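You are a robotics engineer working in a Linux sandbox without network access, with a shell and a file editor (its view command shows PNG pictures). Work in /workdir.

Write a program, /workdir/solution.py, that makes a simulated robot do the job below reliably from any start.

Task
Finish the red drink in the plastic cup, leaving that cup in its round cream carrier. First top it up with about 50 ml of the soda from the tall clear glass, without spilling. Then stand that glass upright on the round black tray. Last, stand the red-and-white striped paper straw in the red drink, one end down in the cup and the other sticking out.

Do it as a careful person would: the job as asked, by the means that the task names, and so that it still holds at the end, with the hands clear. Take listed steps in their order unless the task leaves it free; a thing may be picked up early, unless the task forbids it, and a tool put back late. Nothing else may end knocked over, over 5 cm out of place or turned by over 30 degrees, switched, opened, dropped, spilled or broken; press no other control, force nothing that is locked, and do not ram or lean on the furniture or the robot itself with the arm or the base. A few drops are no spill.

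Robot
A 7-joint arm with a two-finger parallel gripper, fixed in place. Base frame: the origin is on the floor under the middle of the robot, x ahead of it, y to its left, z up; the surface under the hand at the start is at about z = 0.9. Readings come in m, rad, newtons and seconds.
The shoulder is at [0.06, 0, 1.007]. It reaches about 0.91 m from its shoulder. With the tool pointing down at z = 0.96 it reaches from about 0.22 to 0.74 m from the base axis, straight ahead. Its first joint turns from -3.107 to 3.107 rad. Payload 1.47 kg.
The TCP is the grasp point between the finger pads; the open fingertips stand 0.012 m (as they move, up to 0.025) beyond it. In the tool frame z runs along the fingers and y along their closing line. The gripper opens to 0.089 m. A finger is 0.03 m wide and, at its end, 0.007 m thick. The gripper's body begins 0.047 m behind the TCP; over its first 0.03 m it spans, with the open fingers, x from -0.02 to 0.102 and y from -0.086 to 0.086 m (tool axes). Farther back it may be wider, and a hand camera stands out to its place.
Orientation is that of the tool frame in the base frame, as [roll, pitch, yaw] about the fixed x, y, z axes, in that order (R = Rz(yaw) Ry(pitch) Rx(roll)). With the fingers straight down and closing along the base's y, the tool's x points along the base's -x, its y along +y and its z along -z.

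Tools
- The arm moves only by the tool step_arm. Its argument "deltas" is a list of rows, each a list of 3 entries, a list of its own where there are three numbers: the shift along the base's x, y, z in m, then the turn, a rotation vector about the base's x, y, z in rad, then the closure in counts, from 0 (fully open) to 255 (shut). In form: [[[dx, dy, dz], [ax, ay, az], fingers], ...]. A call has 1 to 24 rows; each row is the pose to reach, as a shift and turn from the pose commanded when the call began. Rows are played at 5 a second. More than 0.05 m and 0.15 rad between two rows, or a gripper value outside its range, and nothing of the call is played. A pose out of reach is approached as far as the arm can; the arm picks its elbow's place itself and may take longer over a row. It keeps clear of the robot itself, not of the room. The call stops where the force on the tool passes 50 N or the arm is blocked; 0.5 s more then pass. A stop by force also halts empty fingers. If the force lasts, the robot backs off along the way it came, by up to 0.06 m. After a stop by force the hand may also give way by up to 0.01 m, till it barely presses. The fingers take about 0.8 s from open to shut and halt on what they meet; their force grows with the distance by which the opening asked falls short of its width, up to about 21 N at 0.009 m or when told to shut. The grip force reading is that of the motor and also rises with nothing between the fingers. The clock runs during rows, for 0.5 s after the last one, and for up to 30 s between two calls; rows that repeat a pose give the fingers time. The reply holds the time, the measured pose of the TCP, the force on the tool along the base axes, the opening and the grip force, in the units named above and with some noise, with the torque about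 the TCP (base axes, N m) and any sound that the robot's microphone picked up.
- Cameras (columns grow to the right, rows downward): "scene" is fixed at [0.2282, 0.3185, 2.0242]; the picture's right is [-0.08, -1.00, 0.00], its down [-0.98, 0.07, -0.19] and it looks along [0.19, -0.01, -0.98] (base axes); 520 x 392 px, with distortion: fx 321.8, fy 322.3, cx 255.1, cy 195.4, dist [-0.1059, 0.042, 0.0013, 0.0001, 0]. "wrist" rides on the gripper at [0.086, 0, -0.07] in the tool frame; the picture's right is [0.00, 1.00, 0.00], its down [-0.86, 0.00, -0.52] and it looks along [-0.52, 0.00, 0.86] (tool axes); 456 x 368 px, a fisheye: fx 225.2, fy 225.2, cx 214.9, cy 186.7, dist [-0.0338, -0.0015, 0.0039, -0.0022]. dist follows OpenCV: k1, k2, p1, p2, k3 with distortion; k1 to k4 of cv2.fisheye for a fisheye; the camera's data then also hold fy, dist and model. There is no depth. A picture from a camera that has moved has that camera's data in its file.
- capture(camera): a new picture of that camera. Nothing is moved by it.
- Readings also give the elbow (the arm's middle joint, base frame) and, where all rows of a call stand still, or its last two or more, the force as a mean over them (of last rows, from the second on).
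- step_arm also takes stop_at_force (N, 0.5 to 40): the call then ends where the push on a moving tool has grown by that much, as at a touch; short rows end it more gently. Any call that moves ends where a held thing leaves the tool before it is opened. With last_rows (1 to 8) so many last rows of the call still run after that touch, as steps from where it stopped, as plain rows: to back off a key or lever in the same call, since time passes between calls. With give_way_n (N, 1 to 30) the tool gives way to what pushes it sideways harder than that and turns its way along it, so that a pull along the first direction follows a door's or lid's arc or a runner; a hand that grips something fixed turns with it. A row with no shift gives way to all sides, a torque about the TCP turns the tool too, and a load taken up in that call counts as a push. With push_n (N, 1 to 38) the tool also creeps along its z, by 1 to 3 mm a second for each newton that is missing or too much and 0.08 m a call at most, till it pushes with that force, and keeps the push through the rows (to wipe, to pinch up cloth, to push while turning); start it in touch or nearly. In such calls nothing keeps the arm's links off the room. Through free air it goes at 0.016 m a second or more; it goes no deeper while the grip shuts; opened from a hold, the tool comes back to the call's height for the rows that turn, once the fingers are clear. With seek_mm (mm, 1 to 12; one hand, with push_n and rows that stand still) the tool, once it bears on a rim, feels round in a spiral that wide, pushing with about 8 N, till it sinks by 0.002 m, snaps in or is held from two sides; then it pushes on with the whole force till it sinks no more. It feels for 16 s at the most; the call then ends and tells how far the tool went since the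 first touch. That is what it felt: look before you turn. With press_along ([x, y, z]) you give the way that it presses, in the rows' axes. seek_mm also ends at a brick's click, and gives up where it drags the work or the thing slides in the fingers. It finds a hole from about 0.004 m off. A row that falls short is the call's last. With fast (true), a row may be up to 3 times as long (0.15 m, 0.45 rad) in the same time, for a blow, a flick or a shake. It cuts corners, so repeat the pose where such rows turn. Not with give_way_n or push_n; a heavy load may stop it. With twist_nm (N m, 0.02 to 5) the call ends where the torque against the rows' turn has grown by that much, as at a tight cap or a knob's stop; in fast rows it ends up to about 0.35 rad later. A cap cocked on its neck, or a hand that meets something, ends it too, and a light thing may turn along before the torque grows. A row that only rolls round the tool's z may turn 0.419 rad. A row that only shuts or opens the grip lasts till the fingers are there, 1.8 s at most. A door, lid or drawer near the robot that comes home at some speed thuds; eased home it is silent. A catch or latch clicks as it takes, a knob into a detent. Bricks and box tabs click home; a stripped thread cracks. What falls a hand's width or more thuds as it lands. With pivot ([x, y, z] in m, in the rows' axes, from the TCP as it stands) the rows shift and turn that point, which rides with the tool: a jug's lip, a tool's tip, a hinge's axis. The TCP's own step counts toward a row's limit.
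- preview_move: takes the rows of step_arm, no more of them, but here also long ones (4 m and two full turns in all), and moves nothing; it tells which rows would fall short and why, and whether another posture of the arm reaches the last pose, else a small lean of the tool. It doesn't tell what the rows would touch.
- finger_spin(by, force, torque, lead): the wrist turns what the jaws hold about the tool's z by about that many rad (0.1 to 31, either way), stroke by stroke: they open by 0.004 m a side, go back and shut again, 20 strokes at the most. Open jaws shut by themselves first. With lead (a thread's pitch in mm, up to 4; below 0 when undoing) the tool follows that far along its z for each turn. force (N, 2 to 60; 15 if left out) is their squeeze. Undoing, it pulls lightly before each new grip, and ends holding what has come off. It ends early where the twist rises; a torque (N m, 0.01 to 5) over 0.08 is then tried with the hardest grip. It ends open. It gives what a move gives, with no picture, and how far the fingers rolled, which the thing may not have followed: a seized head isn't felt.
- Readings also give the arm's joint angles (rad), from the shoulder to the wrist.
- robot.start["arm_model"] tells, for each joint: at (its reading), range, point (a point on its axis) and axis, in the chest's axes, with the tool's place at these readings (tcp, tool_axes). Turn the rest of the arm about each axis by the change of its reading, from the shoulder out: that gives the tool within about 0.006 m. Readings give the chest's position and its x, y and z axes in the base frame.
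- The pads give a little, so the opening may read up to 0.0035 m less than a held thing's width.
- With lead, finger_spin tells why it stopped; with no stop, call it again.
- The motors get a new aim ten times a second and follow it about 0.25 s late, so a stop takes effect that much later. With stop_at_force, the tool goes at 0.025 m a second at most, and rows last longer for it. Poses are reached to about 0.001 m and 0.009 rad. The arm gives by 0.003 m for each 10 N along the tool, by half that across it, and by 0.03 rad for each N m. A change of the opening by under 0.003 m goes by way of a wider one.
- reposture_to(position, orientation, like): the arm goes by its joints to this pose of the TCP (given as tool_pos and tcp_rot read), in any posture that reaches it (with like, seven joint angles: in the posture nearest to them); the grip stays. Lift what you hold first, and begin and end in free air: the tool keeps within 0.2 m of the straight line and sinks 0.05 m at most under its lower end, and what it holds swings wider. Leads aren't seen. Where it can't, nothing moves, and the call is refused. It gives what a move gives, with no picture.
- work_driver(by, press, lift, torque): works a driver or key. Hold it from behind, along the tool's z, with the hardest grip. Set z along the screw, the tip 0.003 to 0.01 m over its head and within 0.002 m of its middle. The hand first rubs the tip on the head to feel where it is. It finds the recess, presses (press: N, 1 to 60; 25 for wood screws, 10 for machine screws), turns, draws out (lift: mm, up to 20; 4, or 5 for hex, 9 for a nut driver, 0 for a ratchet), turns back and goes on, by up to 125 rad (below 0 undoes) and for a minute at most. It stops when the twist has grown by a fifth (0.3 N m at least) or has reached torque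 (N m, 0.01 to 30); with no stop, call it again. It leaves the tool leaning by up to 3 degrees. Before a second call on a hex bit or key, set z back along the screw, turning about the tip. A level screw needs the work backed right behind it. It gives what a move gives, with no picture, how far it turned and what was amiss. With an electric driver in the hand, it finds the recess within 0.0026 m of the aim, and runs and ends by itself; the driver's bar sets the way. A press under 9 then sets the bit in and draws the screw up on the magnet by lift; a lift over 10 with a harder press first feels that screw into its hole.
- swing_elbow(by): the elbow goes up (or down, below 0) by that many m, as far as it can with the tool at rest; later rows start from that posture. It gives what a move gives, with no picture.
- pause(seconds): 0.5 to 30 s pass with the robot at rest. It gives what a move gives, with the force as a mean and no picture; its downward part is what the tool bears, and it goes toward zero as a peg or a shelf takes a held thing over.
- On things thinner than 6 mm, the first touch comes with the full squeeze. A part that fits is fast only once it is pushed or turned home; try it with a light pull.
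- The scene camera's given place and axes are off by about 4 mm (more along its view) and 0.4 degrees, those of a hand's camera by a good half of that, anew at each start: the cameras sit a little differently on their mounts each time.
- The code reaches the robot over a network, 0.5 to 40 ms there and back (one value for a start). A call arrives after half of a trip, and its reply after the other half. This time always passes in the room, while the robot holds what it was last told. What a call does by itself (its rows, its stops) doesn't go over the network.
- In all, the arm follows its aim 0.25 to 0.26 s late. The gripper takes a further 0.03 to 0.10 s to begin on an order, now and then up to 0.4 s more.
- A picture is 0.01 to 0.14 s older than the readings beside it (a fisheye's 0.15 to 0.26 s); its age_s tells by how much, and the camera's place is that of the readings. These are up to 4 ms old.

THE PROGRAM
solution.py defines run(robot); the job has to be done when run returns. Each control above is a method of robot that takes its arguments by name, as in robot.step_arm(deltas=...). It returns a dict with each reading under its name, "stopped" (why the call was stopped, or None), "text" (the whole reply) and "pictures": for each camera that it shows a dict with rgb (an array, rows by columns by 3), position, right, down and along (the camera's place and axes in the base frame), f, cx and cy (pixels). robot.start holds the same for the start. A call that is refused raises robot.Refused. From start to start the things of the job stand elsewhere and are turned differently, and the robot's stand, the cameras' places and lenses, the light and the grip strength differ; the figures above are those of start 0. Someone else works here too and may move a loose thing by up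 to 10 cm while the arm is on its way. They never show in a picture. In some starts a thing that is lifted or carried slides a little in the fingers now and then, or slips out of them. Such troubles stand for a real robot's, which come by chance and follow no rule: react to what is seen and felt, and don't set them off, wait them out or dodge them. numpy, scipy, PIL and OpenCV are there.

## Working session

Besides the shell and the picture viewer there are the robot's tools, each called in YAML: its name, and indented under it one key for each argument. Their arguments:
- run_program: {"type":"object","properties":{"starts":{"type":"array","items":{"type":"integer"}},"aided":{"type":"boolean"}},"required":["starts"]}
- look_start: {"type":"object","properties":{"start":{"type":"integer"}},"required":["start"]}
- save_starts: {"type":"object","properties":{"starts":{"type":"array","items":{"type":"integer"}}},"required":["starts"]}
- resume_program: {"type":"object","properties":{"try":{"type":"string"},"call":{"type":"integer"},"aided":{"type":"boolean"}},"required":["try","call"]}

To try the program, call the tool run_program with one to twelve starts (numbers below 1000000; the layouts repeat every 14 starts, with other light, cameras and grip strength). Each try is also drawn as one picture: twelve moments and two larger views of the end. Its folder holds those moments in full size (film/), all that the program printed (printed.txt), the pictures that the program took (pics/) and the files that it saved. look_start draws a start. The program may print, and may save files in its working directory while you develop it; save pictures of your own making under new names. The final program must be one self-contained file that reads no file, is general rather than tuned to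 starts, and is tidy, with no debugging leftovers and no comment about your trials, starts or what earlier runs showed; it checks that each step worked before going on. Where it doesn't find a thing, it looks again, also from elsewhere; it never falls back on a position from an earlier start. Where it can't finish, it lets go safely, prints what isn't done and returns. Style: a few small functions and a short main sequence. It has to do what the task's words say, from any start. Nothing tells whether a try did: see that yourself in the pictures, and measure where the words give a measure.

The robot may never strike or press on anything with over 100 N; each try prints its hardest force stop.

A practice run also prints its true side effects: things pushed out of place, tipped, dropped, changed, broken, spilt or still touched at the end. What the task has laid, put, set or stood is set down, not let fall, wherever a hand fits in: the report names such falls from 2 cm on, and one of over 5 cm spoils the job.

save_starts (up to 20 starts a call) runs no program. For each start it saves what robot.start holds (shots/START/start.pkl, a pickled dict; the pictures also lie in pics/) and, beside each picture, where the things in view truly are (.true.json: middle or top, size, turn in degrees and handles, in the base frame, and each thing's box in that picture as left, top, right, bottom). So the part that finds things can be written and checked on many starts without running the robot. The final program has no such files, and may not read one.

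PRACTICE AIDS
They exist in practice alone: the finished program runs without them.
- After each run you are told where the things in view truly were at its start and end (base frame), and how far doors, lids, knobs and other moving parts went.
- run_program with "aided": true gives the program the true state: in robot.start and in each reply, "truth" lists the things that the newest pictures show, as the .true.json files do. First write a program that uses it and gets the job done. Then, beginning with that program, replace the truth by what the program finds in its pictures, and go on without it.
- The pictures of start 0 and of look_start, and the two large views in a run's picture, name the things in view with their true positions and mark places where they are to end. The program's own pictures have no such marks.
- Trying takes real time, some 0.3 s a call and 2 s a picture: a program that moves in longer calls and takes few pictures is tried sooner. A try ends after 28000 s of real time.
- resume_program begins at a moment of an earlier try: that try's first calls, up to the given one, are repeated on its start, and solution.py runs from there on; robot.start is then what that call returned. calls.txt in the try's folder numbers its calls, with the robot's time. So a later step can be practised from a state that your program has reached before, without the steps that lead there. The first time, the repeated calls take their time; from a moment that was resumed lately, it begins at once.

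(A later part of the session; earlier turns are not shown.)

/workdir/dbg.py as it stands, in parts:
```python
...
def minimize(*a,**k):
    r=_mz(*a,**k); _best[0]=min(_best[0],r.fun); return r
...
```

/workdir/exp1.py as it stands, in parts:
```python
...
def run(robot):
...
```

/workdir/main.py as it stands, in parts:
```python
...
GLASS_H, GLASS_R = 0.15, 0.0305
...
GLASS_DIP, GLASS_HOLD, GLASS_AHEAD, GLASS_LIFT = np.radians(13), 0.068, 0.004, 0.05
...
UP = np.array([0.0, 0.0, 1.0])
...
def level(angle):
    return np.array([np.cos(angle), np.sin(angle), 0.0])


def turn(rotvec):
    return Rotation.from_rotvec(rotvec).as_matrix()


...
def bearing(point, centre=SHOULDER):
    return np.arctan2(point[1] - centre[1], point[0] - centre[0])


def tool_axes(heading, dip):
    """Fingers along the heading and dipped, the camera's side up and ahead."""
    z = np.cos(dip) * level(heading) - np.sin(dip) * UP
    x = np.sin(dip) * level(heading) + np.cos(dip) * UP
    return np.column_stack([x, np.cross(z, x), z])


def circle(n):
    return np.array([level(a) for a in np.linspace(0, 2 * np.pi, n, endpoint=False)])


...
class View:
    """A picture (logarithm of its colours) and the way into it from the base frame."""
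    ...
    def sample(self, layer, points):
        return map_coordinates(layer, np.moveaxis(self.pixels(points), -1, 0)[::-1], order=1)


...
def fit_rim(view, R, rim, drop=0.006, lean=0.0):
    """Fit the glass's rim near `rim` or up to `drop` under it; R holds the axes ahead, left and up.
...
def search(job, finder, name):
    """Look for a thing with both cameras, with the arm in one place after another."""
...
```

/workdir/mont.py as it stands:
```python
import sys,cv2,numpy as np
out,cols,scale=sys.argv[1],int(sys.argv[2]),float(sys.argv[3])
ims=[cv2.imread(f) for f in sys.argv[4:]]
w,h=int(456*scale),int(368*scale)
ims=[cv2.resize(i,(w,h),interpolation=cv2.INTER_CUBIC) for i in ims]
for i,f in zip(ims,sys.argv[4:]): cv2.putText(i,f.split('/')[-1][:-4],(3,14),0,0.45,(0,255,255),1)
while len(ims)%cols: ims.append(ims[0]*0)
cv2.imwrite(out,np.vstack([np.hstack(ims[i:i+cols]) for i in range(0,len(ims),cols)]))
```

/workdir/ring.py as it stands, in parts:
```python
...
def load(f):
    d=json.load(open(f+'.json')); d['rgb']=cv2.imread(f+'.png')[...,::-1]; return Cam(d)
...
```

run_program:
  starts: [4,6]
  aided: true

```text
start 4: the program ran to its end; ended at 2801 s after 166 calls; force stops 0; side effects: glass is still touched; picture: runs/011_start4/film.png
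truly, at the start (base frame, m): tall glass middle [0.45, -0.096, 0.975], turned 94.0 degrees; red cup middle [0.545, -0.408, 0.911], turned -89.0 degrees; tray top [0.502, 0.219, 0.904], turned -83.0 degrees; paper straw middle [0.325, -0.093, 0.903], turned -128.0 degrees; round tray middle [0.502, 0.219, 0.912], turned -83.0 degrees
truly, at the end (base frame, m): tall glass middle [0.525, -0.292, 1.025], turned 67.0 degrees; red cup middle [0.545, -0.408, 0.911], turned -89.0 degrees; tray top [0.502, 0.219, 0.904], turned -83.0 degrees; paper straw middle [0.325, -0.093, 0.903], turned -128.0 degrees; lane one cup carrier middle [0.545, -0.406, 0.836], slid to 0.587 (shut 0.0, open 0.587)
truly, parts that move: lane one cup carrier slides from 0 (shut) to 587 (open) mm: 587 at the start, 587 to 587 on the way, 587 at the end; lane one key slides from 0 (shut) to 4 (open) mm: -0 at the start, -0 to -0 on the way, -0 at the end
tilt 71.0 meas 70.56 [-2.5  1.2] [] 
tilt 71.5 meas 71.09 [-7.6  2.2] [] 
tilt 72.0 meas 71.76 [0.5 2.9] [] 
tilt 72.5 meas 72.04 [-4.6  2.5] [] 
tilt 73.0 meas 72.75 [ 8.7 -0.2] [] 
tilt 73.5 meas 73.28 [-4.6 -1.5] [] 
tilt 74.0 meas 73.58 [-0.5 -0.8] [] 
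tilt 74.5 meas 74.17 [3.6 4.2] [] 
tilt 75.0 meas 74.46 [14.8 11.4] [] : [[1.0, 0.0, -0.0001], [0.0, 1.0, 0.0], [0.0001, 0.0, 1.0]]
tilt 75.5 meas 75.12 [5.6 8.3] [] 
tilt 76.0 meas 75.65 [15.8 20.6] [] : [[1.0, 0.0, -0.0001], [0.0, 1.0, 0.0], [0.0001, 0.0, 1.0]]
tilt 76.5 meas 76.02 [15.8 16.8] [] 
tilt 77.0 meas 76.72 [20.9 29.4] [] 
tilt 77.5 meas 77.08 [26.  27.7] [] 
tilt 78.0 meas 77.55 [38.2 31.1] [] 
tilt 78.5 meas 77.87 [27.  35.5] [] 
tilt 79.0 meas 78.81 [53.5 52.8] [] 
tilt 79.5 meas 79.04 [49.4 51.8] [] 
tilt 80.0 meas 79.63 [52.5 49.8] [] 
tilt 80.5 meas 79.96 [58.6 55.6] [] 
tilt 81.0 meas 80.44 [60.7 61.7] [] 
tilt 81.5 meas 81.23 [71.9 72.2] [] 
tilt 82.0 meas 81.48 [71.9 72.2] [] 
time: 2569.6
tool_pos: [0.5286, -0.3255, 1.0151]
tcp_rot: [-1.604, -0.145, -1.155]
ft_force: [-0.5, 1.0, -3.9]
moment: [-0.08, -0.02, 0.0]
grip_width: 0.0614
gripper_force: 26.9
joint angles: [-0.831, 0.326, -0.227, 2.053, 1.681, 1.518, -0.941]
elbow: [0.148, -0.1122, 1.2685]
joints allow a turn about the tool's z of: [3.84, -2.094]
chest position: [0.0003, 0.0002, 1.0072]
chest axes: [[1.0, 0.0, -0.0001], [0.0, 1.0, 0.0], [0.0001, 0.0, 1.0]]
upright 73.90417940876658

start 6: the program ran to its end; ended at 2799 s after 168 calls; force stops 0; side effects: glass is still touched; picture: runs/011_start6/film.png
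truly, at the start (base frame, m): tall glass middle [0.729, 0.415, 0.975], turned 23.0 degrees; red cup middle [0.744, 0.098, 0.911], turned -44.0 degrees; tray top [0.447, 0.498, 0.904], turned -44.0 degrees; paper straw middle [0.345, 0.129, 0.903], turned 125.0 degrees
truly, at the end (base frame, m): tall glass middle [0.644, 0.159, 1.024], turned 7.0 degrees; red cup middle [0.744, 0.098, 0.911], turned -44.0 degrees; tray top [0.447, 0.498, 0.904], turned -44.0 degrees; paper straw middle [0.345, 0.129, 0.903], turned 125.0 degrees; lane one cup carrier middle [0.743, 0.099, 0.836], slid to 0.587 (shut 0.0, open 0.587); round tray middle [0.447, 0.498, 0.912], turned -44.0 degrees
truly, parts that move: lane one cup carrier slides from 0 (shut) to 587 (open) mm: 587 at the start, 587 to 587 on the way, 587 at the end
tilt 71.0 meas 70.87 [ 1.4 -1.3] [] 
tilt 71.5 meas 71.37 [-9.8 -3. ] [] 
tilt 72.0 meas 72.02 [-0.6  1.7] [] 
tilt 72.5 meas 72.52 [-3.7 -1.3] [] 
tilt 73.0 meas 73.04 [ 5.5 -2. ] [] 
tilt 73.5 meas 73.27 [-5.7  0. ] [] 
tilt 74.0 meas 73.79 [ 3.4 -1.3] [] 
tilt 74.5 meas 74.39 [-5.7 -1.3] [] 
tilt 75.0 meas 74.94 [10.6  9.6] [] : [[1.0, 0.0, -0.0001], [0.0, 1.0, 0.0], [0.0001, 0.0, 1.0]]
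tilt 75.5 meas 75.48 [17.7 22.8] [] 
tilt 76.0 meas 76.07 [20.8 19.1] [] : [[1.0, 0.0, -0.0001], [0.0, 1.0, 0.0], [0.0001, 0.0, 1.0]]
tilt 76.5 meas 76.61 [21.8 23.8] [] 
tilt 77.0 meas 76.81 [34.  27.2] [] 
tilt 77.5 meas 77.36 [28.9 31.6] [] 
tilt 78.0 meas 77.91 [34.  32.3] [] 
tilt 78.5 meas 78.52 [43.2 44.9] [] 
tilt 79.0 meas 79.15 [49.3 50. ] [] 
tilt 79.5 meas 79.65 [41.2 51. ] [] 
tilt 80.0 meas 79.65 [49.3 53. ] [] 
tilt 80.5 meas 80.49 [60.5 57.1] [] 
tilt 81.0 meas 80.88 [58.5 62.2] [] 
tilt 81.5 meas 81.28 [66.6 72.1] [] 
tilt 82.0 meas 81.88 [68.7 69.7] [] 
time: 2568.1
tool_pos: [0.6711, 0.1379, 1.0156]
tcp_rot: [-1.611, -0.136, -0.319]
ft_force: [-0.5, 0.4, -3.2]
moment: [-0.06, -0.06, -0.01]
grip_width: 0.061
gripper_force: 28.2
joint angles: [-0.209, 0.464, 0.063, 1.834, 1.635, 1.398, -0.867]
elbow: [0.2361, -0.0353, 1.2443]
joints allow a turn about the tool's z of: [3.84, -2.094]
chest position: [0.0002, 0.0001, 1.007]
chest axes: [[1.0, 0.0, -0.0001], [0.0, 1.0, 0.0], [0.0001, 0.0, 1.0]]
upright 71.48318042813456
```

```bash
cd /workdir
ls runs/010_start2/pics/*wrist.png | head -8; python3 mont.py /tmp/m.png 2 1.5 $(ls runs/010_start2/pics/*wrist.png | sed -n 3,5p) runs/010_start3/pics/022_wrist.png
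```

```text
runs/010_start2/pics/000_wrist.png
runs/010_start2/pics/007_wrist.png
runs/010_start2/pics/012_wrist.png
runs/010_start2/pics/017_wrist.png
runs/010_start2/pics/021_wrist.png
runs/010_start2/pics/030_wrist.png
runs/010_start2/pics/035_wrist.png
runs/010_start2/pics/039_wrist.png
```

View /tmp/m.png

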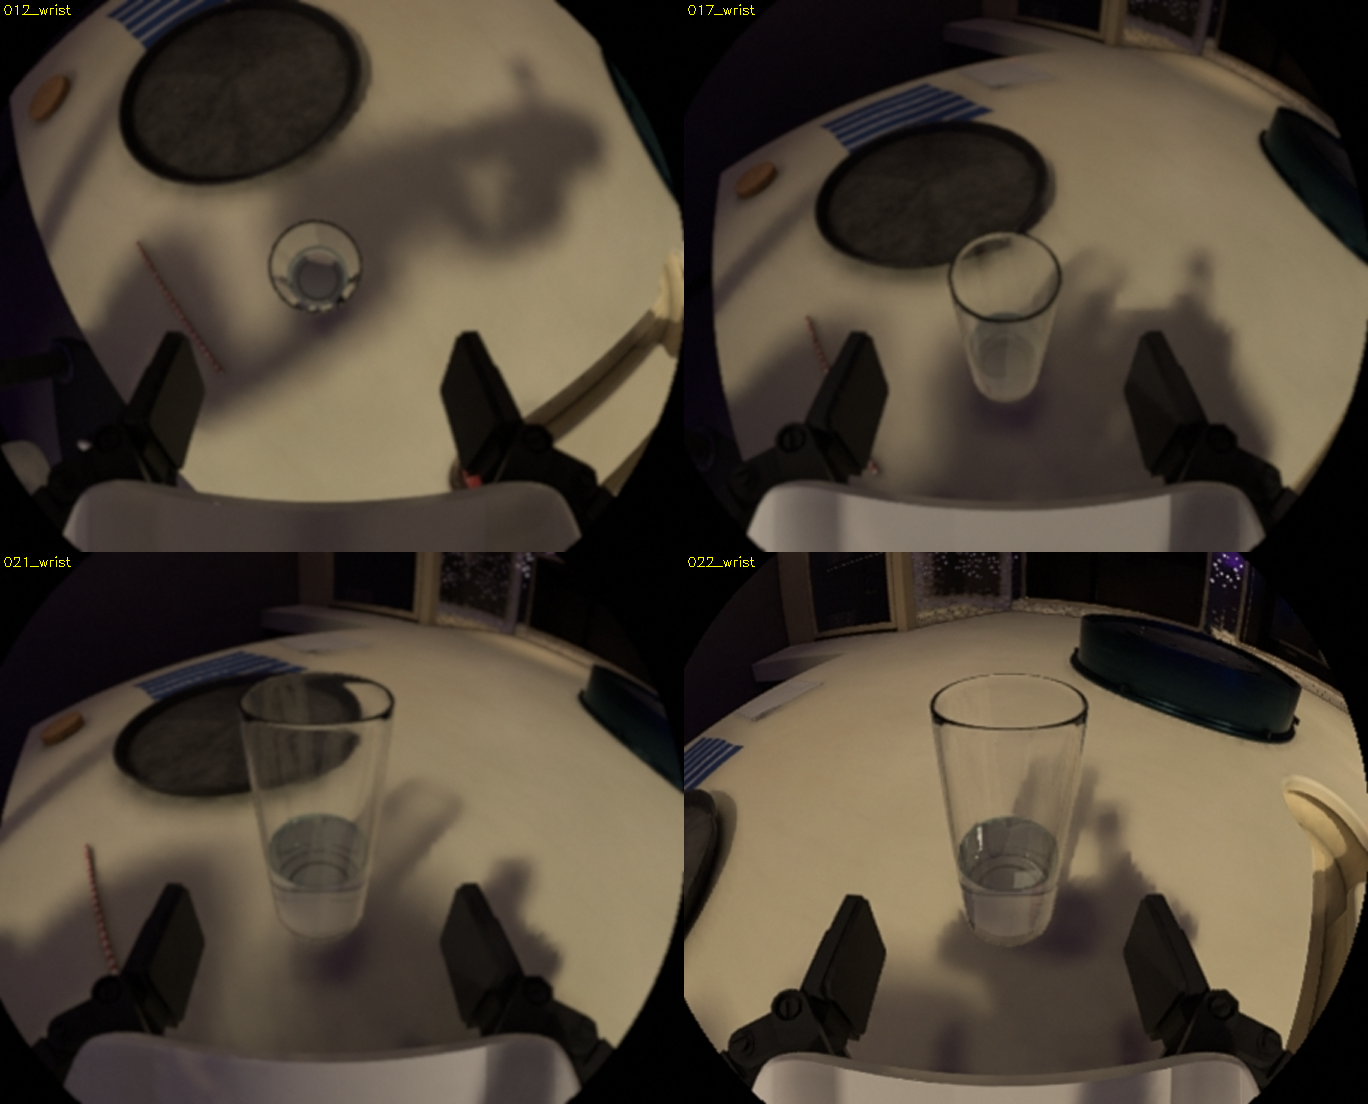

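```bash
cd /workdir && python3 - <<'EOF'
import cv2,numpy as np,glob
fs=['runs/010_start2/pics/021_wrist.png','runs/010_start2/pics/017_wrist.png']
for s in (1,3,4,5,6):
    l=sorted(glob.glob(f'runs/010_start{s}/pics/*_wrist.png')); sc=sorted(glob.glob(f'runs/010_start{s}/pics/*_scene.png'))
    n=int(sc[3].split('/')[-1][:3]); nxt=[f for f in l if int(f.split('/')[-1][:3])>n]
    fs+=nxt[:2]
ims=[]
for f in fs:
    im=cv2.imread(f)[0:260,90:370]; im=(255*(im/255.)**0.6).astype(np.uint8); im=cv2.resize(im,None,fx=1.5,fy=1.5,interpolation=cv2.INTER_CUBIC)
    cv2.putText(im,f[9:15]+f[-14:-10],(3,14),0,0.5,(0,255,255),1); ims.append(im)
cv2.imwrite('/tmp/m.png',np.vstack([np.hstack(ims[i:i+4]) for i in (0,4,8)]))
EOF
```

```text
(no output)
```

View /tmp/m.png

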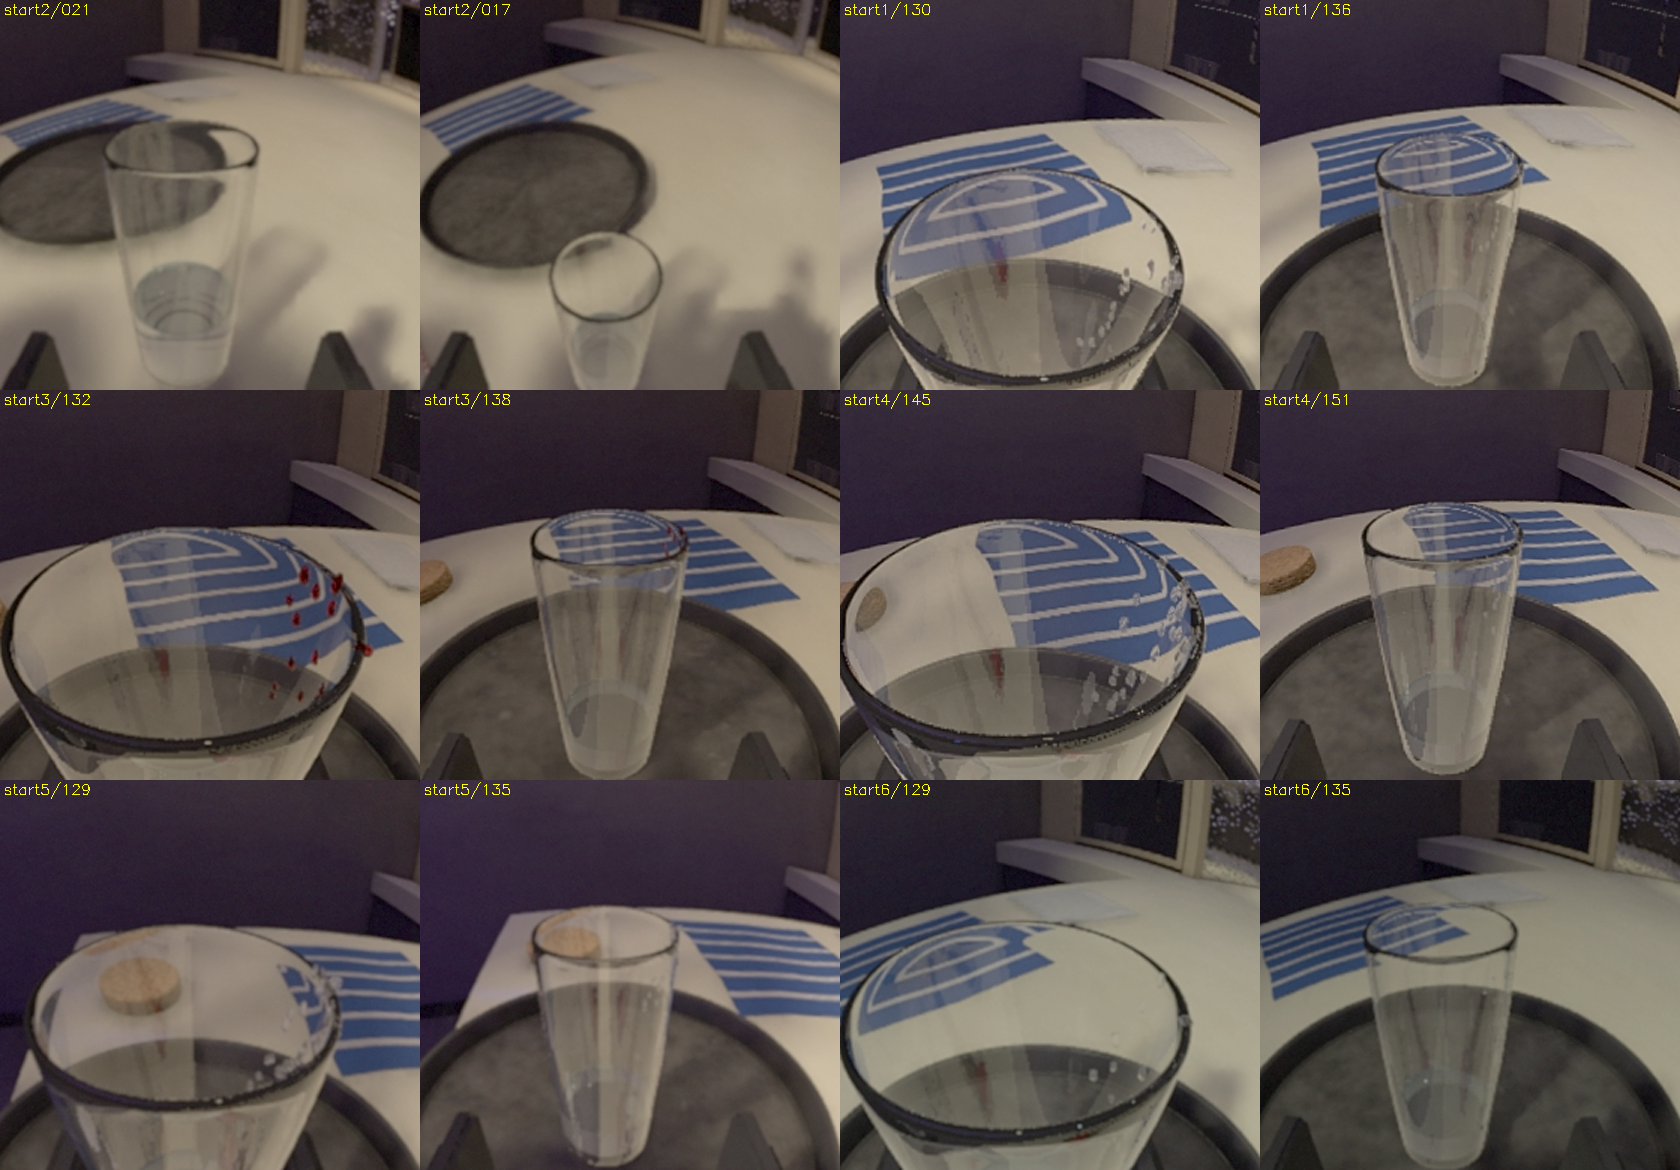

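```bash
cd /workdir && cat ring.py | head -30; cat runs/010_start2/pics/021_wrist.json; cat runs/010_start2/calls.txt | head -30
```

```text
from lib import *
from scipy.ndimage import map_coordinates, gaussian_filter
from scipy.optimize import minimize
import json
def load(f):
    d=json.load(open(f+'.json')); d['rgb']=cv2.imread(f+'.png')[...,::-1]; return Cam(d)
def tool_of(cam):
    # tool axes from nominal wrist camera mount
    M=np.array([[0,1,0],[-0.8562,0,-0.5166],[-0.5166,0,0.8562]])
    R=cam.R.T@M
    return cam.pos-R@[0.086,0,-0.07],R
def ring(c,r,n,k=90):
    a=unit(np.cross(n,[0,1,0.01])); b=np.cross(n,a); t=np.linspace(0,2*np.pi,k,endpoint=False)
    return c+r*(np.cos(t)[:,None]*a+np.sin(t)[:,None]*b)
if __name__=='__main__':
  for n in ('019','021','027','030','100'):
    cam=load(f'runs/004_start0/pics/{n}_wrist'); p,R=tool_of(cam)
    g=np.log(cam.rgb.astype(float).mean(2)+10); ridge=gaussian_filter(g,5)-gaussian_filter(g,1.2)
    dip=np.radians(14)
    def pts(v):
        d=dip+v[3]/100; up=np.array([np.cos(d),0,-np.sin(d)]); fw=np.array([np.sin(d),0,np.cos(d)])
        return p+ring(up*v[0]/1000+fw*v[1]/1000+[0,v[2]/1000,0],0.0305,up)@R.T
    def f(v):
        uv=cam.project(pts(v)); return -map_coordinates(ridge,uv.T[::-1],order=1).mean()
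    best=min((minimize(f,[h,3,0,0],method='Nelder-Mead',options=dict(initial_simplex=np.array([h,3,0,0])+np.vstack([np.zeros(4),2*np.eye(4)]))) for h in range(45,70,3)),key=lambda r:r.fun)
    print(n,best.x.round(1),best.fun)
{"position": [0.4389, 0.2622, 1.1012], "right": [0.9917, 0.128, 0.0016], "down": [0.0906, -0.6923, -0.7159], "along": [-0.0905, 0.7101, -0.6982], "f": 225.2, "cx": 214.9, "cy": 186.7, "fy": 225.2, "dist": [-0.0338, -0.0015, 0.0039, -0.0022], "model": "fisheye", "age_s": 0.219}1 1.1 s pause
2 1.1 s capture
3 12.6 s reposture_to
4 13.3 s step_arm
5 14.4 s pause
6 14.4 s capture
7 20.0 s step_arm
8 21.6 s step_arm
9 22.6 s pause
10 22.6 s capture
11 25.6 s step_arm
12 27.1 s step_arm
13 28.1 s pause
14 28.2 s capture
15 30.2 s step_arm
16 31.2 s pause
17 31.2 s capture
18 32.5 s step_arm
19 34.8 s step_arm
20 37.4 s step_arm
21 38.3 s step_arm
22 39.9 s reposture_to
23 40.7 s step_arm
24 41.7 s pause
25 41.7 s capture
26 44.7 s step_arm
27 46.3 s step_arm
28 47.3 s pause
29 47.3 s capture
30 49.3 s step_arm
```

```bash
cd /workdir && cat > ds.py <<'EOF'
"""dev: iterate over the looks of a run: (who, View, picture path, log line, following lines)"""
import glob,json,re,cv2,numpy as np
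import main as M
MNT=np.array([[0,1,0],[-0.8562,0,-0.5166],[-0.5166,0,0.8562]])
def view(f):
    d=json.load(open(f[:-4]+'.json')); d['rgb']=cv2.imread(f)[...,::-1]; return M.View(d)
def tool(v):
    R=v.axes.T@MNT; u,_,w=np.linalg.svd(R); R=u@w
    return v.position-R@[0.086,0,-0.07],R
def looks(run):
    pics=sorted(f for f in glob.glob(run+'/pics/*.png') if '/000_' not in f)
    L=open(run+'/log.txt').read().split('\n'); k=0
    for i,l in enumerate(L):
        if l.startswith(' look#'):
            m=re.search(r'(glass|straw)\[(.*?)\]t(\d+)',l)
            nxt=[]
            for x in L[i+1:]:
                if not x.startswith('    '): break
                nxt.append(x)
            yield dict(who=l.split()[2],f=pics[k],line=l,next=nxt,truth=np.array(eval('['+m[2]+']')) if m else None,tilt=int(m[3]) if m else None,
                       p=np.array(eval(re.search(r' p(\[.*?\])',l)[1])))
            k+=1
EOF
cat > t2.py <<'EOF'
from ds import *
from main import *
np.set_printoptions(precision=3,suppress=True,linewidth=200)
def ringscore(view,R,rim,mode):
    grey=view.image.mean(2)
    u=circle(72); 
    xy=np.stack(np.meshgrid(np.arange(-0.009,0.0091,0.001),np.arange(-0.007,0.0071,0.001),[-0.003,0,0.003]),-1).reshape(-1,1,3)
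    pts=rim+(xy+GLASS_R*u)@R.T
    if mode==0:
        dark=np.clip(gaussian_filter(grey,5)-gaussian_filter(grey,1.2),-0.3,0.5); s=view.sample(dark,pts).mean(1)
    else:
        g=gaussian_filter(grey,0.8); ac=np.cross(np.cross(UP,u)@R.T,pts-view.position); ac*=mode*0.001/np.linalg.norm(ac,axis=-1,keepdims=True)
        s=np.clip((np.minimum(view.sample(g,pts+ac),view.sample(g,pts-ac))-view.sample(g,pts))/0.15,-0.5,1).mean(1)
    return s.max(),xy[s.argmax(),0]
rng=np.random.default_rng(0)
for s in (2,1,3,4,5,6):
  n=0
  for d in looks(f'runs/010_start{s}'):
    if d['who'] in('top_up/take_glass','attempt/glass_to_tray') and any('fit_rim' in x for x in d['next']):
        n+=1
        if s==2 and n>4: break
        v=view(d['f']); p,R=tool(v); h=bearing(R[:,2],np.zeros(3)); Rz=turn(h*UP); rim=d['truth']+0.075*UP
        out=f"{s} {d['f'][-13:-10]} z{p[2]:.2f} "
        for mode in (0,2,3):
            sc,at=ringscore(v,Rz,rim,mode)
            neg=[ringscore(v,Rz,rim+rng.uniform(0.025,0.1)*level(rng.uniform(0,6.3)),mode)[0] for _ in range(25)]
            out+=f"| {sc:.2f} {at*1000} neg {max(neg):.2f} "
        print(out)
EOF
python3 t2.py
```

```text
2 017 z1.09 | 0.18 [-1.  0.  3.] neg 0.09 | 0.47 [-2. -1.  3.] neg -0.03 | 0.56 [-1.  0.  3.] neg 0.01 
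2 021 z1.00 | 0.11 [ 9. -3. -3.] neg 0.16 | 0.15 [-4.  0.  3.] neg 0.13 | 0.26 [-4.  0.  3.] neg 0.15 
2 035 z1.09 | 0.17 [-2.  0.  3.] neg 0.08 | 0.48 [-2. -1.  3.] neg -0.01 | 0.53 [-2.  0.  3.] neg 0.02 
2 039 z1.00 | 0.12 [-5.  0.  3.] neg 0.17 | 0.17 [-5.  0.  3.] neg 0.11 | 0.25 [-3.  1.  3.] neg 0.19 
1 017 z1.09 | 0.36 [ 1.  0. -3.] neg 0.08 | 0.97 [-1.  0.  0.] neg 0.08 | 0.94 [-1.  0.  0.] neg 0.04 
1 020 z1.00 | 0.21 [ 1.  0. -3.] neg 0.09 | 0.60 [ 1.  0. -3.] neg 0.05 | 0.66 [ 1.  0. -3.] neg 0.05 
1 024 z0.98 | 0.31 [ 2.  0. -3.] neg 0.14 | 0.80 [ 2.  0. -3.] neg 0.08 | 0.82 [ 3.  0. -3.] neg 0.41 
1 027 z0.98 | 0.29 [ 2.  0. -3.] neg 0.19 | 0.79 [ 2.  0. -3.] neg 0.37 | 0.85 [ 3.  0. -3.] neg 0.63 
1 136 z1.01 | 0.25 [ 2.  1. -3.] neg 0.11 | 0.61 [ 2.  1. -3.] neg 0.12 | 0.74 [ 2.  1. -3.] neg 0.28 
3 018 z1.09 | 0.34 [-6.  2.  3.] neg 0.08 | 0.98 [-6.  2.  3.] neg 0.02 | 1.00 [-6.  2.  3.] neg 0.07 
3 022 z1.00 | 0.24 [-9.  2.  3.] neg 0.15 | 0.78 [-9.  2.  3.] neg 0.12 | 0.87 [-8.  2.  3.] neg 0.10 
3 026 z0.98 | 0.23 [-7.  1.  3.] neg 0.14 | 0.93 [-7.  1.  3.] neg 0.10 | 0.93 [-7.  1.  3.] neg 0.16 
3 029 z0.98 | 0.26 [-7.  2.  3.] neg 0.14 | 0.90 [-7.  2.  3.] neg 0.10 | 1.00 [-7.  2.  3.] neg 0.10 
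3 138 z1.01 | 0.15 [-9.  2.  3.] neg 0.23 | 0.32 [-4.  2.  0.] neg 0.07 | 0.43 [-6.  2.  0.] neg 0.20 
4 017 z1.09 | 0.38 [-1.  2.  3.] neg 0.10 | 0.86 [-1.  2.  3.] neg 0.00 | 1.00 [-1.  2.  3.] neg 0.05 
4 021 z1.00 | 0.25 [-2.  2.  3.] neg 0.18 | 0.61 [-1.  3.  3.] neg 0.21 | 0.74 [-2.  2.  3.] neg 0.16 
4 024 z0.98 | 0.28 [-2.  2.  3.] neg 0.09 | 0.83 [-2.  2.  3.] neg 0.49 | 0.85 [-2.  2.  3.] neg 0.18 
4 028 z0.98 | 0.21 [-2.  3.  3.] neg 0.18 | 0.53 [-2.  3.  3.] neg 0.08 | 0.66 [-1.  3.  3.] neg 0.20 
4 151 z1.01 | 0.16 [-1.  3.  3.] neg 0.13 | 0.41 [-0.  3.  3.] neg 0.11 | 0.49 [-1.  3.  3.] neg 0.29 
5 017 z1.09 | 0.25 [-1.  1.  0.] neg 0.05 | 0.98 [-1.  1.  0.] neg 0.02 | 0.99 [-1.  1.  0.] neg 0.05 
5 021 z1.00 | 0.20 [ 1.  1. -3.] neg 0.07 | 0.70 [ 1.  1. -3.] neg 0.14 | 0.83 [ 1.  1. -3.] neg 0.18 
5 024 z0.98 | 0.32 [ 2.  1. -3.] neg 0.09 | 0.92 [ 2.  1. -3.] neg 0.43 | 0.92 [ 2.  1. -3.] neg 0.14 
5 028 z0.98 | 0.30 [ 2.  2. -3.] neg 0.07 | 0.90 [ 2.  2. -3.] neg 0.08 | 0.90 [ 2.  2. -3.] neg 0.45 
5 135 z1.01 | 0.11 [-9.  0.  3.] neg 0.13 | 0.35 [ 1.  2. -3.] neg 0.09 | 0.45 [ 1.  2. -3.] neg 0.17 
6 018 z1.09 | 0.31 [-4.  4.  3.] neg 0.05 | 0.98 [-4.  4.  3.] neg 0.03 | 1.00 [-4.  4.  3.] neg 0.05 
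6 021 z1.00 | 0.22 [-7.  3.  3.] neg 0.07 | 0.85 [-7.  3.  3.] neg 0.07 | 0.86 [-6.  3.  3.] neg 0.22 
6 025 z0.98 | 0.16 [-5.  4.  3.] neg 0.14 | 0.59 [-5.  3.  3.] neg 0.09 | 0.72 [-4.  3.  3.] neg 0.28 
6 028 z0.98 | 0.16 [-5.  4.  3.] neg 0.12 | 0.56 [-5.  2.  3.] neg 0.17 | 0.65 [-5.  3.  3.] neg 0.32 
6 135 z1.01 | 0.24 [-7.  3.  3.] neg 0.17 | 0.65 [-7.  3.  3.] neg 0.16 | 0.67 [-8.  3.  3.] neg 0.21 
```

```bash
cd /workdir && cat > t3.py <<'EOF'
from ds import *
from main import *
import time,sys
np.set_printoptions(precision=1,suppress=True,linewidth=220)
def fit2(view, R, rim, drop=0.006, lean=0.0, soft=0.25, w=0.003, mix=0.0):
    grey, u, scale = gaussian_filter(view.image.mean(2), 1.0), circle(72), np.array([1, 1, 1, 20])
    def score(v):
        x, y, z, a = (np.atleast_2d(v) * scale).T[..., None]
        dx, dy = GLASS_R * u[:, 0], GLASS_R * u[:, 1]
        points = rim + np.stack([x + dx * np.cos(a), y + dy, z - dx * np.sin(a)], -1) @ R.T
        across = np.cross(np.cross(UP, u) @ R.T, points - view.position)
        across *= w / np.linalg.norm(across, axis=-1, keepdims=True)
        a,b=view.sample(grey, points + across), view.sample(grey, points - across)
        line = np.minimum(a,b)*(1-mix)+mix*(a+b)/2 - view.sample(grey, points)
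        return np.maximum(np.tanh(line / soft), -0.5).mean(1) - 2*np.abs(z[:, 0])
    bounds = np.array([[-0.012, 0.012], [-0.008, 0.008], [-drop, 0.007], [-lean / 20, lean / 20]])
    grid = np.stack(np.meshgrid(*[np.arange(low, high + 1e-6, 0.002) for low, high in bounds]), -1).reshape(-1, 4)
    fits = [minimize(lambda v: -score(v)[0], seed, method="Powell", bounds=np.c_[seed-0.002,seed+0.002],options=dict(xtol=5e-5)) if 0 else
            minimize(lambda v: -score(v)[0], seed, method="Nelder-Mead", bounds=np.c_[seed-0.003,seed+0.003],
                     options=dict(initial_simplex=seed + 0.001 * np.eye(5, 4), xatol=3e-5))
            for seed in grid[np.argsort(-score(grid))[:4]]]
    fit = min(fits, key=lambda f: f.fun)
    return fit.x * scale, -fit.fun
for s in (3,4,1):
  for d in looks(f'runs/010_start{s}'):
    if d['who'].endswith('/update'):
        v=view(d['f']); p,R=tool(v); R=R@tool_axes(0,GLASS_DIP).T; rim=p+R@[0.004,0,0.068]
        out=f"{s} {d['f'][-13:-10]} t{d['tilt']:2d} "
        o=fit_rim(v,R,rim,drop=0.058,lean=0.16); out+=f"{o*[1000,1000,1000,57]}".ljust(24)
        for kw in (dict(),dict(soft=0.5),dict(soft=0.4,mix=0.5)):
            t=time.time(); r,sc=fit2(v,R,rim,drop=0.058,lean=0.16,**kw); out+=f"| {sc:.2f} {r*[1000,1000,1000,57]}".ljust(32)
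        print(out,'%.1fs'%(time.time()-t))
EOF
python3 t3.py
```

```text
Still running in the background as job /tmp/bash_jobs.1000/f49cb9a3a56b (pid 2890).
```

```bash
cat /tmp/bash_jobs.1000/f49cb9a3a56b/stdout; nproc; uptime
```

```text
3 033 t 1 [-2.8  0.9  2.8 -0.9]   | 0.70 [-2.7  0.7  2.5 -1. ]    | 0.61 [-3.2  1.   2.6 -1.1]    | 0.75 [-2.8  0.4  2.5 -1.6]     4.2s
3 039 t 0 [-2.9  0.9  2.3 -1.5]   | 0.92 [-3.5  0.8  2.8 -0.8]    | 0.81 [-3.3  0.9  2.6 -1. ]    | 0.85 [-3.3  0.8  2.7 -1. ]     4.6s
3 050 t 0 [-3.   0.8  2.8 -0.4]   | 0.92 [-3.5  0.7  2.7 -0.8]    | 0.81 [-3.4  0.8  2.7 -0.9]    | 0.86 [-3.4  0.8  2.7 -0.8]     3.7s
3 053 t55 [-2.7  1.2  2.8 -1. ]   | 0.54 [-2.8  1.3  2.5 -1.5]    | 0.45 [-2.8  1.3  2.6 -1.5]    | 0.61 [-2.8  1.4  2.6 -1.4]     3.3s
3 057 t55 [-2.7  1.2  2.8 -1. ]   | 0.55 [-2.7  1.3  2.4 -1.5]    | 0.46 [-2.9  1.2  2.5 -1.4]    | 0.62 [-2.8  1.4  2.6 -1.4]     3.9s
3 062 t57 [-2.7  1.2  2.8 -1. ]   | 0.47 [-4.9  2.5  3.6 -0.7]    | 0.41 [-4.7  2.4  3.7 -0.5]    | 0.59 [-4.5  2.1  3.5 -0.6]     3.6s
3 066 t60 [-2.8  1.1  2.8 -0.9]   | 0.51 [-3.5  1.6  3.8  0.4]    | 0.43 [-3.4  1.7  3.6  0.1]    | 0.62 [-3.6  1.8  3.8  0.5]     3.7s
3 071 t62 [-2.9  1.2  2.9 -0.7]   | 0.45 [ 4.7 -5.  -4.5 -9. ]    | 0.41 [-4.4  2.2  3.9  0.2]    | 0.59 [-4.4  1.9  3.6 -0.5]     3.5s
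3 076 t65 [-2.9  1.3  2.9 -0.9]   | 0.47 [ 1.1 -2.4 -1.7 -6.3]    | 0.40 [-4.8  2.3  3.7 -0.5]    | 0.59 [-4.5  2.   3.4 -1.2]     4.3s
3 080 t67 [-3.5  1.   2.5 -2.5]   | 0.47 [-3.8  1.8  3.9  0.6]    | 0.41 [-4.6  2.2  3.8 -0.2]    | 0.61 [-3.4  1.7  3.6  0. ]     5.4s
3 085 t69 [-4.7  2.1  3.6 -1. ]   | 0.46 [ 2.1 -3.  -2.3 -6.6]    | 0.39 [-4.7  2.3  3.7 -0.6]    | 0.58 [-4.5  2.3  3.5 -1. ]     3.8s
3 091 t72 [-4.6  2.   3.5 -1. ]   | 0.48 [ 3.5 -4.1 -3.7 -8.6]    | 0.39 [ 2.2 -3.2 -2.3 -6.6]    | 0.56 [-4.7  2.1  3.5 -1.1]     3.5s
3 096 t74 [-2.8  1.1  2.8 -1. ]   | 0.52 [ 3.5 -4.1 -3.6 -8.4]    | 0.40 [ 3.1 -3.9 -3.3 -7.9]    | 0.55 [-3.6  1.7  3.7  0. ]     3.8s
3 107 t77 [-4.8  2.1  3.5 -1.1]   | 0.52 [ 2.4 -3.9 -2.7 -7.1]    | 0.40 [ 2.5 -3.8 -2.6 -6.8]    | 0.56 [-4.9  1.9  3.6 -0.9]     2.8s
3 117 t 1 [-3.1  1.   2.8 -0.5]   | 0.91 [-3.3  0.8  2.9 -0.3]    | 0.79 [-3.5  0.8  2.7 -1. ]    | 0.84 [-3.3  0.7  2.6 -1. ]     3.3s
3 127 t 1 [-2.5  1.1  2.4 -2.3]   | 0.53 [-2.2  1.2  2.4 -3.4]    | 0.48 [-2.4  1.2  2.4 -3. ]    | 0.73 [-2.9  1.5  2.4 -3.2]     4.8s
3 132 t 1 [-2.6  0.9  2.3 -2.5]   | 0.53 [-2.1  1.2  2.1 -3.5]    | 0.49 [-2.5  0.9  2.3 -2.8]    | 0.70 [-2.6  0.8  2.1 -3.1]     3.3s
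4 031 t 1 [-2.9  1.7  4.5 -1.1]   | 0.86 [-3.1  1.4  4.8 -0.9]    | 0.74 [-2.9  1.8  4.5 -1.1]    | 0.82 [-2.8  1.8  4.5 -1.2]     3.8s
4 037 t 0 [-2.9  1.7  4.5 -1. ]   | 0.88 [-2.7  2.   4.4 -0.7]    | 0.79 [-2.8  1.9  4.4 -0.8]    | 0.84 [-2.6  1.9  4.2 -1.1]     4.1s
4 048 t 0 [-2.9  1.7  4.5 -1.1]   | 0.88 [-2.8  1.8  4.3 -0.9]    | 0.80 [-3.1  1.8  4.5 -0.7]    | 0.85 [-2.9  1.8  4.4 -0.9]     4.0s
4 051 t54 [-2.7  1.8  4.4 -1.7]   | 0.54 [-3.1  1.8  4.4 -1.4]    | 0.46 [-3.   1.9  4.4 -1.4]    | 0.64 [-4.4  3.   5.1 -1.3]     4.3s
4 055 t54 [-2.7  1.8  4.4 -1.7]   | 0.53 [-2.9  1.8  4.1 -2. ]    | 0.46 [-2.8  1.8  4.1 -2. ]    | 0.64 [-4.4  3.   5.  -1.5]     5.3s
4 060 t57 [-2.6  1.8  4.3 -2. ]   | 0.56 [-2.9  2.1  4.7 -1.5]    | 0.48 [-2.9  2.1  4.6 -1.6]    | 0.65 [-2.7  2.   4.1 -2.5]     5.1s
4 065 t59 [-2.6  1.8  4.3 -2.1]   | 0.60 [-2.8  2.1  4.3 -2. ]    | 0.51 [-2.9  2.   4.3 -2.1]    | 0.68 [-2.8  2.   4.1 -2.6]     4.1s
4 069 t62 [-2.7  1.9  4.3 -1.9]   | 0.63 [-2.7  2.   3.8 -3.3]    | 0.53 [-3.  2.  4. -3.]        | 0.70 [-2.9  2.   3.9 -3.1]     3.8s
4 074 t65 [-2.8  1.9  4.4 -1.8]   | 0.63 [-2.9  1.8  3.9 -3.1]    | 0.53 [-3.1  1.8  3.9 -3.2]    | 0.68 [-2.8  1.9  3.9 -3.1]     3.3s
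4 079 t67 [-2.8  1.8  4.3 -2. ]   | 0.65 [-2.8  2.   3.9 -2.6]    | 0.54 [-2.9  1.9  4.1 -2.2]    | 0.68 [-2.8  2.   4.  -2.6]     4.2s
4 083 t69 [-2.6  1.8  4.2 -2.1]   | 0.65 [-3.   1.9  4.3 -1.9]    | 0.54 [-2.9  1.8  4.2 -2.2]    | 0.68 [-2.9  1.8  4.  -2.6]     5.1s
4 088 t72 [-2.6  1.8  4.2 -2.1]   | 0.64 [-2.9  1.9  4.  -2.6]    | 0.51 [-2.9  1.9  4.  -2.4]    | 0.67 [-2.9  2.   4.1 -2.5]     5.0s
4 095 t74 [-2.6  1.9  4.1 -2.4]   | 0.63 [-2.8  1.8  4.  -2.8]    | 0.47 [-2.8  1.8  4.  -2.7]    | 0.65 [-2.8  1.8  4.  -2.7]     3.4s
4 105 t77 [-2.7  1.8  4.1 -2.3]   | 0.65 [-3.2  1.4  4.5 -2. ]    | 0.50 [-3.   1.6  4.3 -2. ]    | 0.67 [-3.3  1.6  4.5 -1.7]     4.4s
4 113 t78 [-2.8  1.9  4.1 -2.3]   | 0.69 [-3.2  2.   3.9 -3. ]    | 0.54 [-3.3  1.9  4.1 -2.6]    | 0.69 [-3.5  1.8  4.  -3.1]     5.1s
4 121 t79 [-2.8  2.   4.  -2.5]   | 0.69 [-3.4  1.6  4.1 -2.8]    | 0.53 [-3.3  1.7  4.  -2.9]    | 0.69 [-3.2  1.8  3.9 -3. ]     5.1s
4 131 t 0 [-3.4  1.8  4.5 -1.5]   | 0.85 [-3.5  1.7  4.6 -0.8]    | 0.75 [-3.6  1.8  4.6 -0.9]    | 0.82 [-3.6  1.7  4.6 -1.1]     5.0s
4 140 t 1 [-2.8  1.9  4.2 -3. ]   | 0.58 [-2.6  1.9  4.  -4. ]    | 0.51 [-2.6  1.9  4.  -3.9]    | 0.79 [-3.1  2.   3.7 -4.8]     3.3s
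4 145 t 1 [-2.9  1.8  4.1 -2.7]   | 0.55 [-2.7  2.   4.1 -3.4]    | 0.48 [-2.7  1.9  4.  -3.5]    | 0.68 [-3.2  1.7  3.9 -3.9]     3.5s
1 031 t 0 [ 3.9 -0.5 -2.6 -0.9]   | 0.84 [ 3.5 -0.9 -2.3 -0.5]    | 0.72 [ 3.7 -0.5 -2.6 -1. ]    | 0.79 [ 3.4 -0.7 -2.5 -0.9]     5.3s
1 036 t 0 [ 2.5 -0.5 -4.4 -0.7]   | 0.92 [ 2.3 -0.5 -5.  -2.3]    | 0.81 [ 2.4 -0.5 -4.8 -1.9]    | 0.87 [ 2.2 -0.5 -4.7 -1.8]     4.8s
1 047 t 0 [ 2.4 -0.6 -4.4 -0.8]   | 0.91 [ 2.3 -0.4 -5.  -2.3]    | 0.80 [ 2.9 -0.6 -4.8 -1.4]    | 0.87 [ 2.3 -0.5 -4.8 -1.7]     3.7s
1 050 t54 [ 0.9 -0.  -9.  -2.8]   | 0.57 [ 0.4 -0.2 -8.3 -1.6]    | 0.47 [ 0.4 -0.2 -8.4 -1.7]    | 0.68 [-0.5  0.9 -7.8 -1.5]     3.3s
1 056 t54 [ 0.8 -0.  -9.  -2.8]   | 0.57 [ 0.4 -0.2 -8.3 -1.7]    | 0.47 [ 0.4 -0.1 -8.4 -1.7]    | 0.68 [-0.5  0.9 -7.8 -1.5]     4.5s
1 062 t57 [ 0.6 -0.1 -8.7 -2.3]   | 0.57 [ 0.4 -0.2 -8.3 -1.6]    | 0.47 [ 0.4 -0.1 -8.4 -1.7]    | 0.67 [-0.5  0.5 -7.3 -0.5]     3.6s
1 066 t59 [ 0.8 -0.  -9.  -2.9]   | 0.57 [ 0.2 -0.3 -8.2 -1.7]    | 0.48 [ 0.7  0.  -8.8 -2.5]    | 0.67 [-0.5  0.6 -7.3 -0.5]     5.6s
1 071 t62 [ 0.8  0.  -8.8 -2.7]   | 0.59 [ 0.9  0.2 -9.3 -2.9]    | 0.49 [ 0.8  0.2 -8.9 -2.5]    | 0.64 [-0.2  0.9 -7.7 -1.2]     3.8s
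1 076 t64 [ 0.7 -0.  -9.  -2.9]   | 0.60 [ 0.8  0.3 -9.6 -3.8]    | 0.49 [ 0.8  0.3 -9.4 -3.5]    | 0.66 [-0.5  0.3 -7.3 -0.5]     4.5s
1 080 t67 [ 0.5 -0.2 -8.9 -2.7]   | 0.60 [ 0.8  0.3 -9.6 -3.9]    | 0.49 [ 0.8  0.2 -9.5 -3.7]    | 0.65 [-0.7  0.5 -7.  -0.5]     5.2s
1 085 t69 [ 0.5 -0.2 -8.7 -2.4]   | 0.57 [ 0.1 -0.4 -8.3 -1.8]    | 0.48 [ 0.1 -0.4 -8.5 -1.6]    | 0.63 [-0.4  1.2 -8.3 -3. ]     4.5s
1 090 t72 [ 0.5 -0.1 -8.8 -2.6]   | 0.56 [-0.  -0.3 -8.2 -1.3]    | 0.46 [ 0.1 -0.3 -8.3 -1.3]    | 0.62 [ 0.1 -0.2 -7.9 -1.9]     4.8s
1 094 t74 [ 0.5 -0.1 -8.8 -2.7]   | 0.45 [ 0.6  0.1 -8.8 -2.4]    | 0.35 [ 0.6  0.1 -8.9 -2.4]    | 0.59 [ 0.7  0.3 -8.7 -3.2]     4.9s
1 105 t77 [ 0.5 -0.1 -8.8 -2.8]   | 0.50 [-0.1 -0.4 -8.5 -1.9]    | 0.39 [-0.  -0.4 -8.5 -1.7]    | 0.58 [ 0.8  0.3 -9.1 -4. ]     3.6s
1 115 t 1 [ 0.4 -0.3 -9.  -2.8]   | 0.93 [ 1.1 -0.5 -9.5 -3.1]    | 0.82 [ 1.1 -0.5 -9.5 -3.3]    | 0.87 [ 1.  -0.5 -9.4 -3.2]     3.8s
1 125 t 1 [ 0.8 -0.4 -9.1 -3. ]   | 0.76 [ 0.9 -0.2 -9.1 -2.2]    | 0.67 [ 0.9 -0.3 -9.1 -2.2]    | 0.77 [ 0.8 -0.2 -9.2 -2.6]     3.7s
1 130 t 1 [ 0.8 -0.4 -9.2 -2.9]   | 0.73 [ 1.  -0.1 -9.3 -2.5]    | 0.64 [ 1.1 -0.2 -9.3 -2.6]    | 0.76 [ 0.9 -0.2 -9.3 -2.8]     3.6s
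2
 22:58:23 up  4:58,  0 users,  load average: 1.04, 1.00, 0.68
```

```bash
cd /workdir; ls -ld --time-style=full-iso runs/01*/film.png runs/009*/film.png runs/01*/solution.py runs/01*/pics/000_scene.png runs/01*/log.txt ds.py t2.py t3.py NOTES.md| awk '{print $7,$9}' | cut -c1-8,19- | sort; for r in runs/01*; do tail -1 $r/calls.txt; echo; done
```

```text
00:00:00 runs/009_start0/film.png
00:00:00 runs/010_start1/film.png
00:00:00 runs/010_start1/pics/000_scene.png
00:00:00 runs/010_start2/film.png
00:00:00 runs/010_start2/pics/000_scene.png
00:00:00 runs/010_start3/film.png
00:00:00 runs/010_start3/pics/000_scene.png
00:00:00 runs/010_start4/film.png
00:00:00 runs/010_start4/pics/000_scene.png
00:00:00 runs/010_start5/film.png
00:00:00 runs/010_start5/pics/000_scene.png
00:00:00 runs/010_start6/film.png
00:00:00 runs/010_start6/pics/000_scene.png
00:00:00 runs/011_start4/film.png
00:00:00 runs/011_start4/pics/000_scene.png
00:00:00 runs/011_start6/film.png
00:00:00 runs/011_start6/pics/000_scene.png
20:51:15 runs/010_start5/solution.py
20:51:15 runs/010_start6/solution.py
20:51:16 runs/010_start1/solution.py
20:51:16 runs/010_start3/solution.py
20:51:59 runs/010_start2/solution.py
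20:51:59 runs/010_start4/solution.py
20:55:05 runs/010_start2/log.txt
21:10:14 runs/010_start5/log.txt
21:10:47 runs/010_start6/log.txt
21:11:57 runs/010_start1/log.txt
21:15:05 runs/010_start4/log.txt
21:17:16 runs/010_start3/log.txt
21:20:51 runs/011_start6/solution.py
21:20:52 runs/011_start4/solution.py
22:32:21 runs/011_start6/log.txt
22:32:28 runs/011_start4/log.txt
22:39:02 NOTES.md
22:40:19 ds.py
22:40:19 t2.py
22:46:02 t3.py
187 667.9 s step_arm

81 114.7 s step_arm

152 595.9 s step_arm

178 777.2 s step_arm

149 592.4 s step_arm

151 591.6 s step_arm

166 2800.7 s pause

168 2799.2 s pause
```

```bash
cd /workdir
ls runs/010_start3/film; python3 mont.py /tmp/m.png 3 1.2 runs/010_start3/pics/{160,169,173,178}_wrist.png $(ls runs/010_start4/pics/*wrist.png | tail -2); for s in 4 5 6; do tail -5 runs/010_start$s/log.txt | grep look | cut -c1-200; done; tail -14 runs/010_start3/calls.txt
```

```text
00_0s.png
01_16s.png
02_32s.png
03_46s.png
04_142s.png
05_200s.png
06_242s.png
07_301s.png
08_404s.png
09_473s.png
10_518s.png
11_596s.png
 look#168 759.6 straw_to_cup/check_straw wrist p[0.6407, -0.3868, 1.1424] q[-0.6  0.3 -0.3  1.5  1.3  1.  -1.6] w0.0059 straw[0.635, -0.388, 1.077]t114
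 look#172 767.5 straw_to_cup/check_straw wrist p[0.5807, -0.3987, 1.0177] q[-0.7  0.3 -0.2  1.8  1.5  1.  -2. ] w0.0059 straw[0.575, -0.4, 0.952]t114
 look#177 773.9 attempt/straw_to_cup wrist p[0.5275, -0.408, 1.0431] q[-0.7  0.2 -0.3  1.9  1.4  1.1 -2. ] w0.0885 straw[0.571, -0.401, 0.948]t118
 look#139 574.7 straw_to_cup/check_straw wrist p[0.639, -0.39, 1.1422] q[-0.7  0.3 -0.1  1.5  1.2  0.9 -1.6] w0.0054 straw[0.634, -0.391, 1.08]t64
 look#143 582.6 straw_to_cup/check_straw wrist p[0.5782, -0.4001, 1.0166] q[-0.8  0.3 -0.1  1.8  1.4  0.9 -2. ] w0.0054 straw[0.574, -0.401, 0.955]t64
 look#148 589.2 attempt/straw_to_cup wrist p[0.5252, -0.4099, 1.0427] q[-0.8  0.2 -0.2  1.9  1.4  1.  -1.9] w0.0889 straw[0.571, -0.401, 0.948]t60
 look#141 574.0 straw_to_cup/check_straw wrist p[0.7922, 0.1792, 1.1429] q[ 0.5  0.6 -0.7  1.2  1.5  1.2 -1.5] w0.0058 straw[0.789, 0.174, 1.078]t69
 look#145 581.9 straw_to_cup/check_straw wrist p[0.7599, 0.1264, 1.0163] q[ 0.4  0.6 -0.7  1.6  1.6  1.2 -1.9] w0.0058 straw[0.757, 0.121, 0.952]t69
 look#150 588.4 attempt/straw_to_cup wrist p[0.7311, 0.081, 1.0424] q[ 0.4  0.5 -0.7  1.6  1.6  1.2 -1.9] w0.0886 straw[0.758, 0.121, 0.947]t64
139 572.9 s capture
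140 577.1 s step_arm
141 578.1 s pause
142 578.1 s capture
143 583.5 s step_arm
144 585.0 s step_arm
145 586.1 s pause
146 586.1 s capture
147 587.5 s step_arm
148 590.0 s step_arm
149 591.6 s step_arm
150 592.6 s pause
151 592.6 s capture
152 595.9 s step_arm
```

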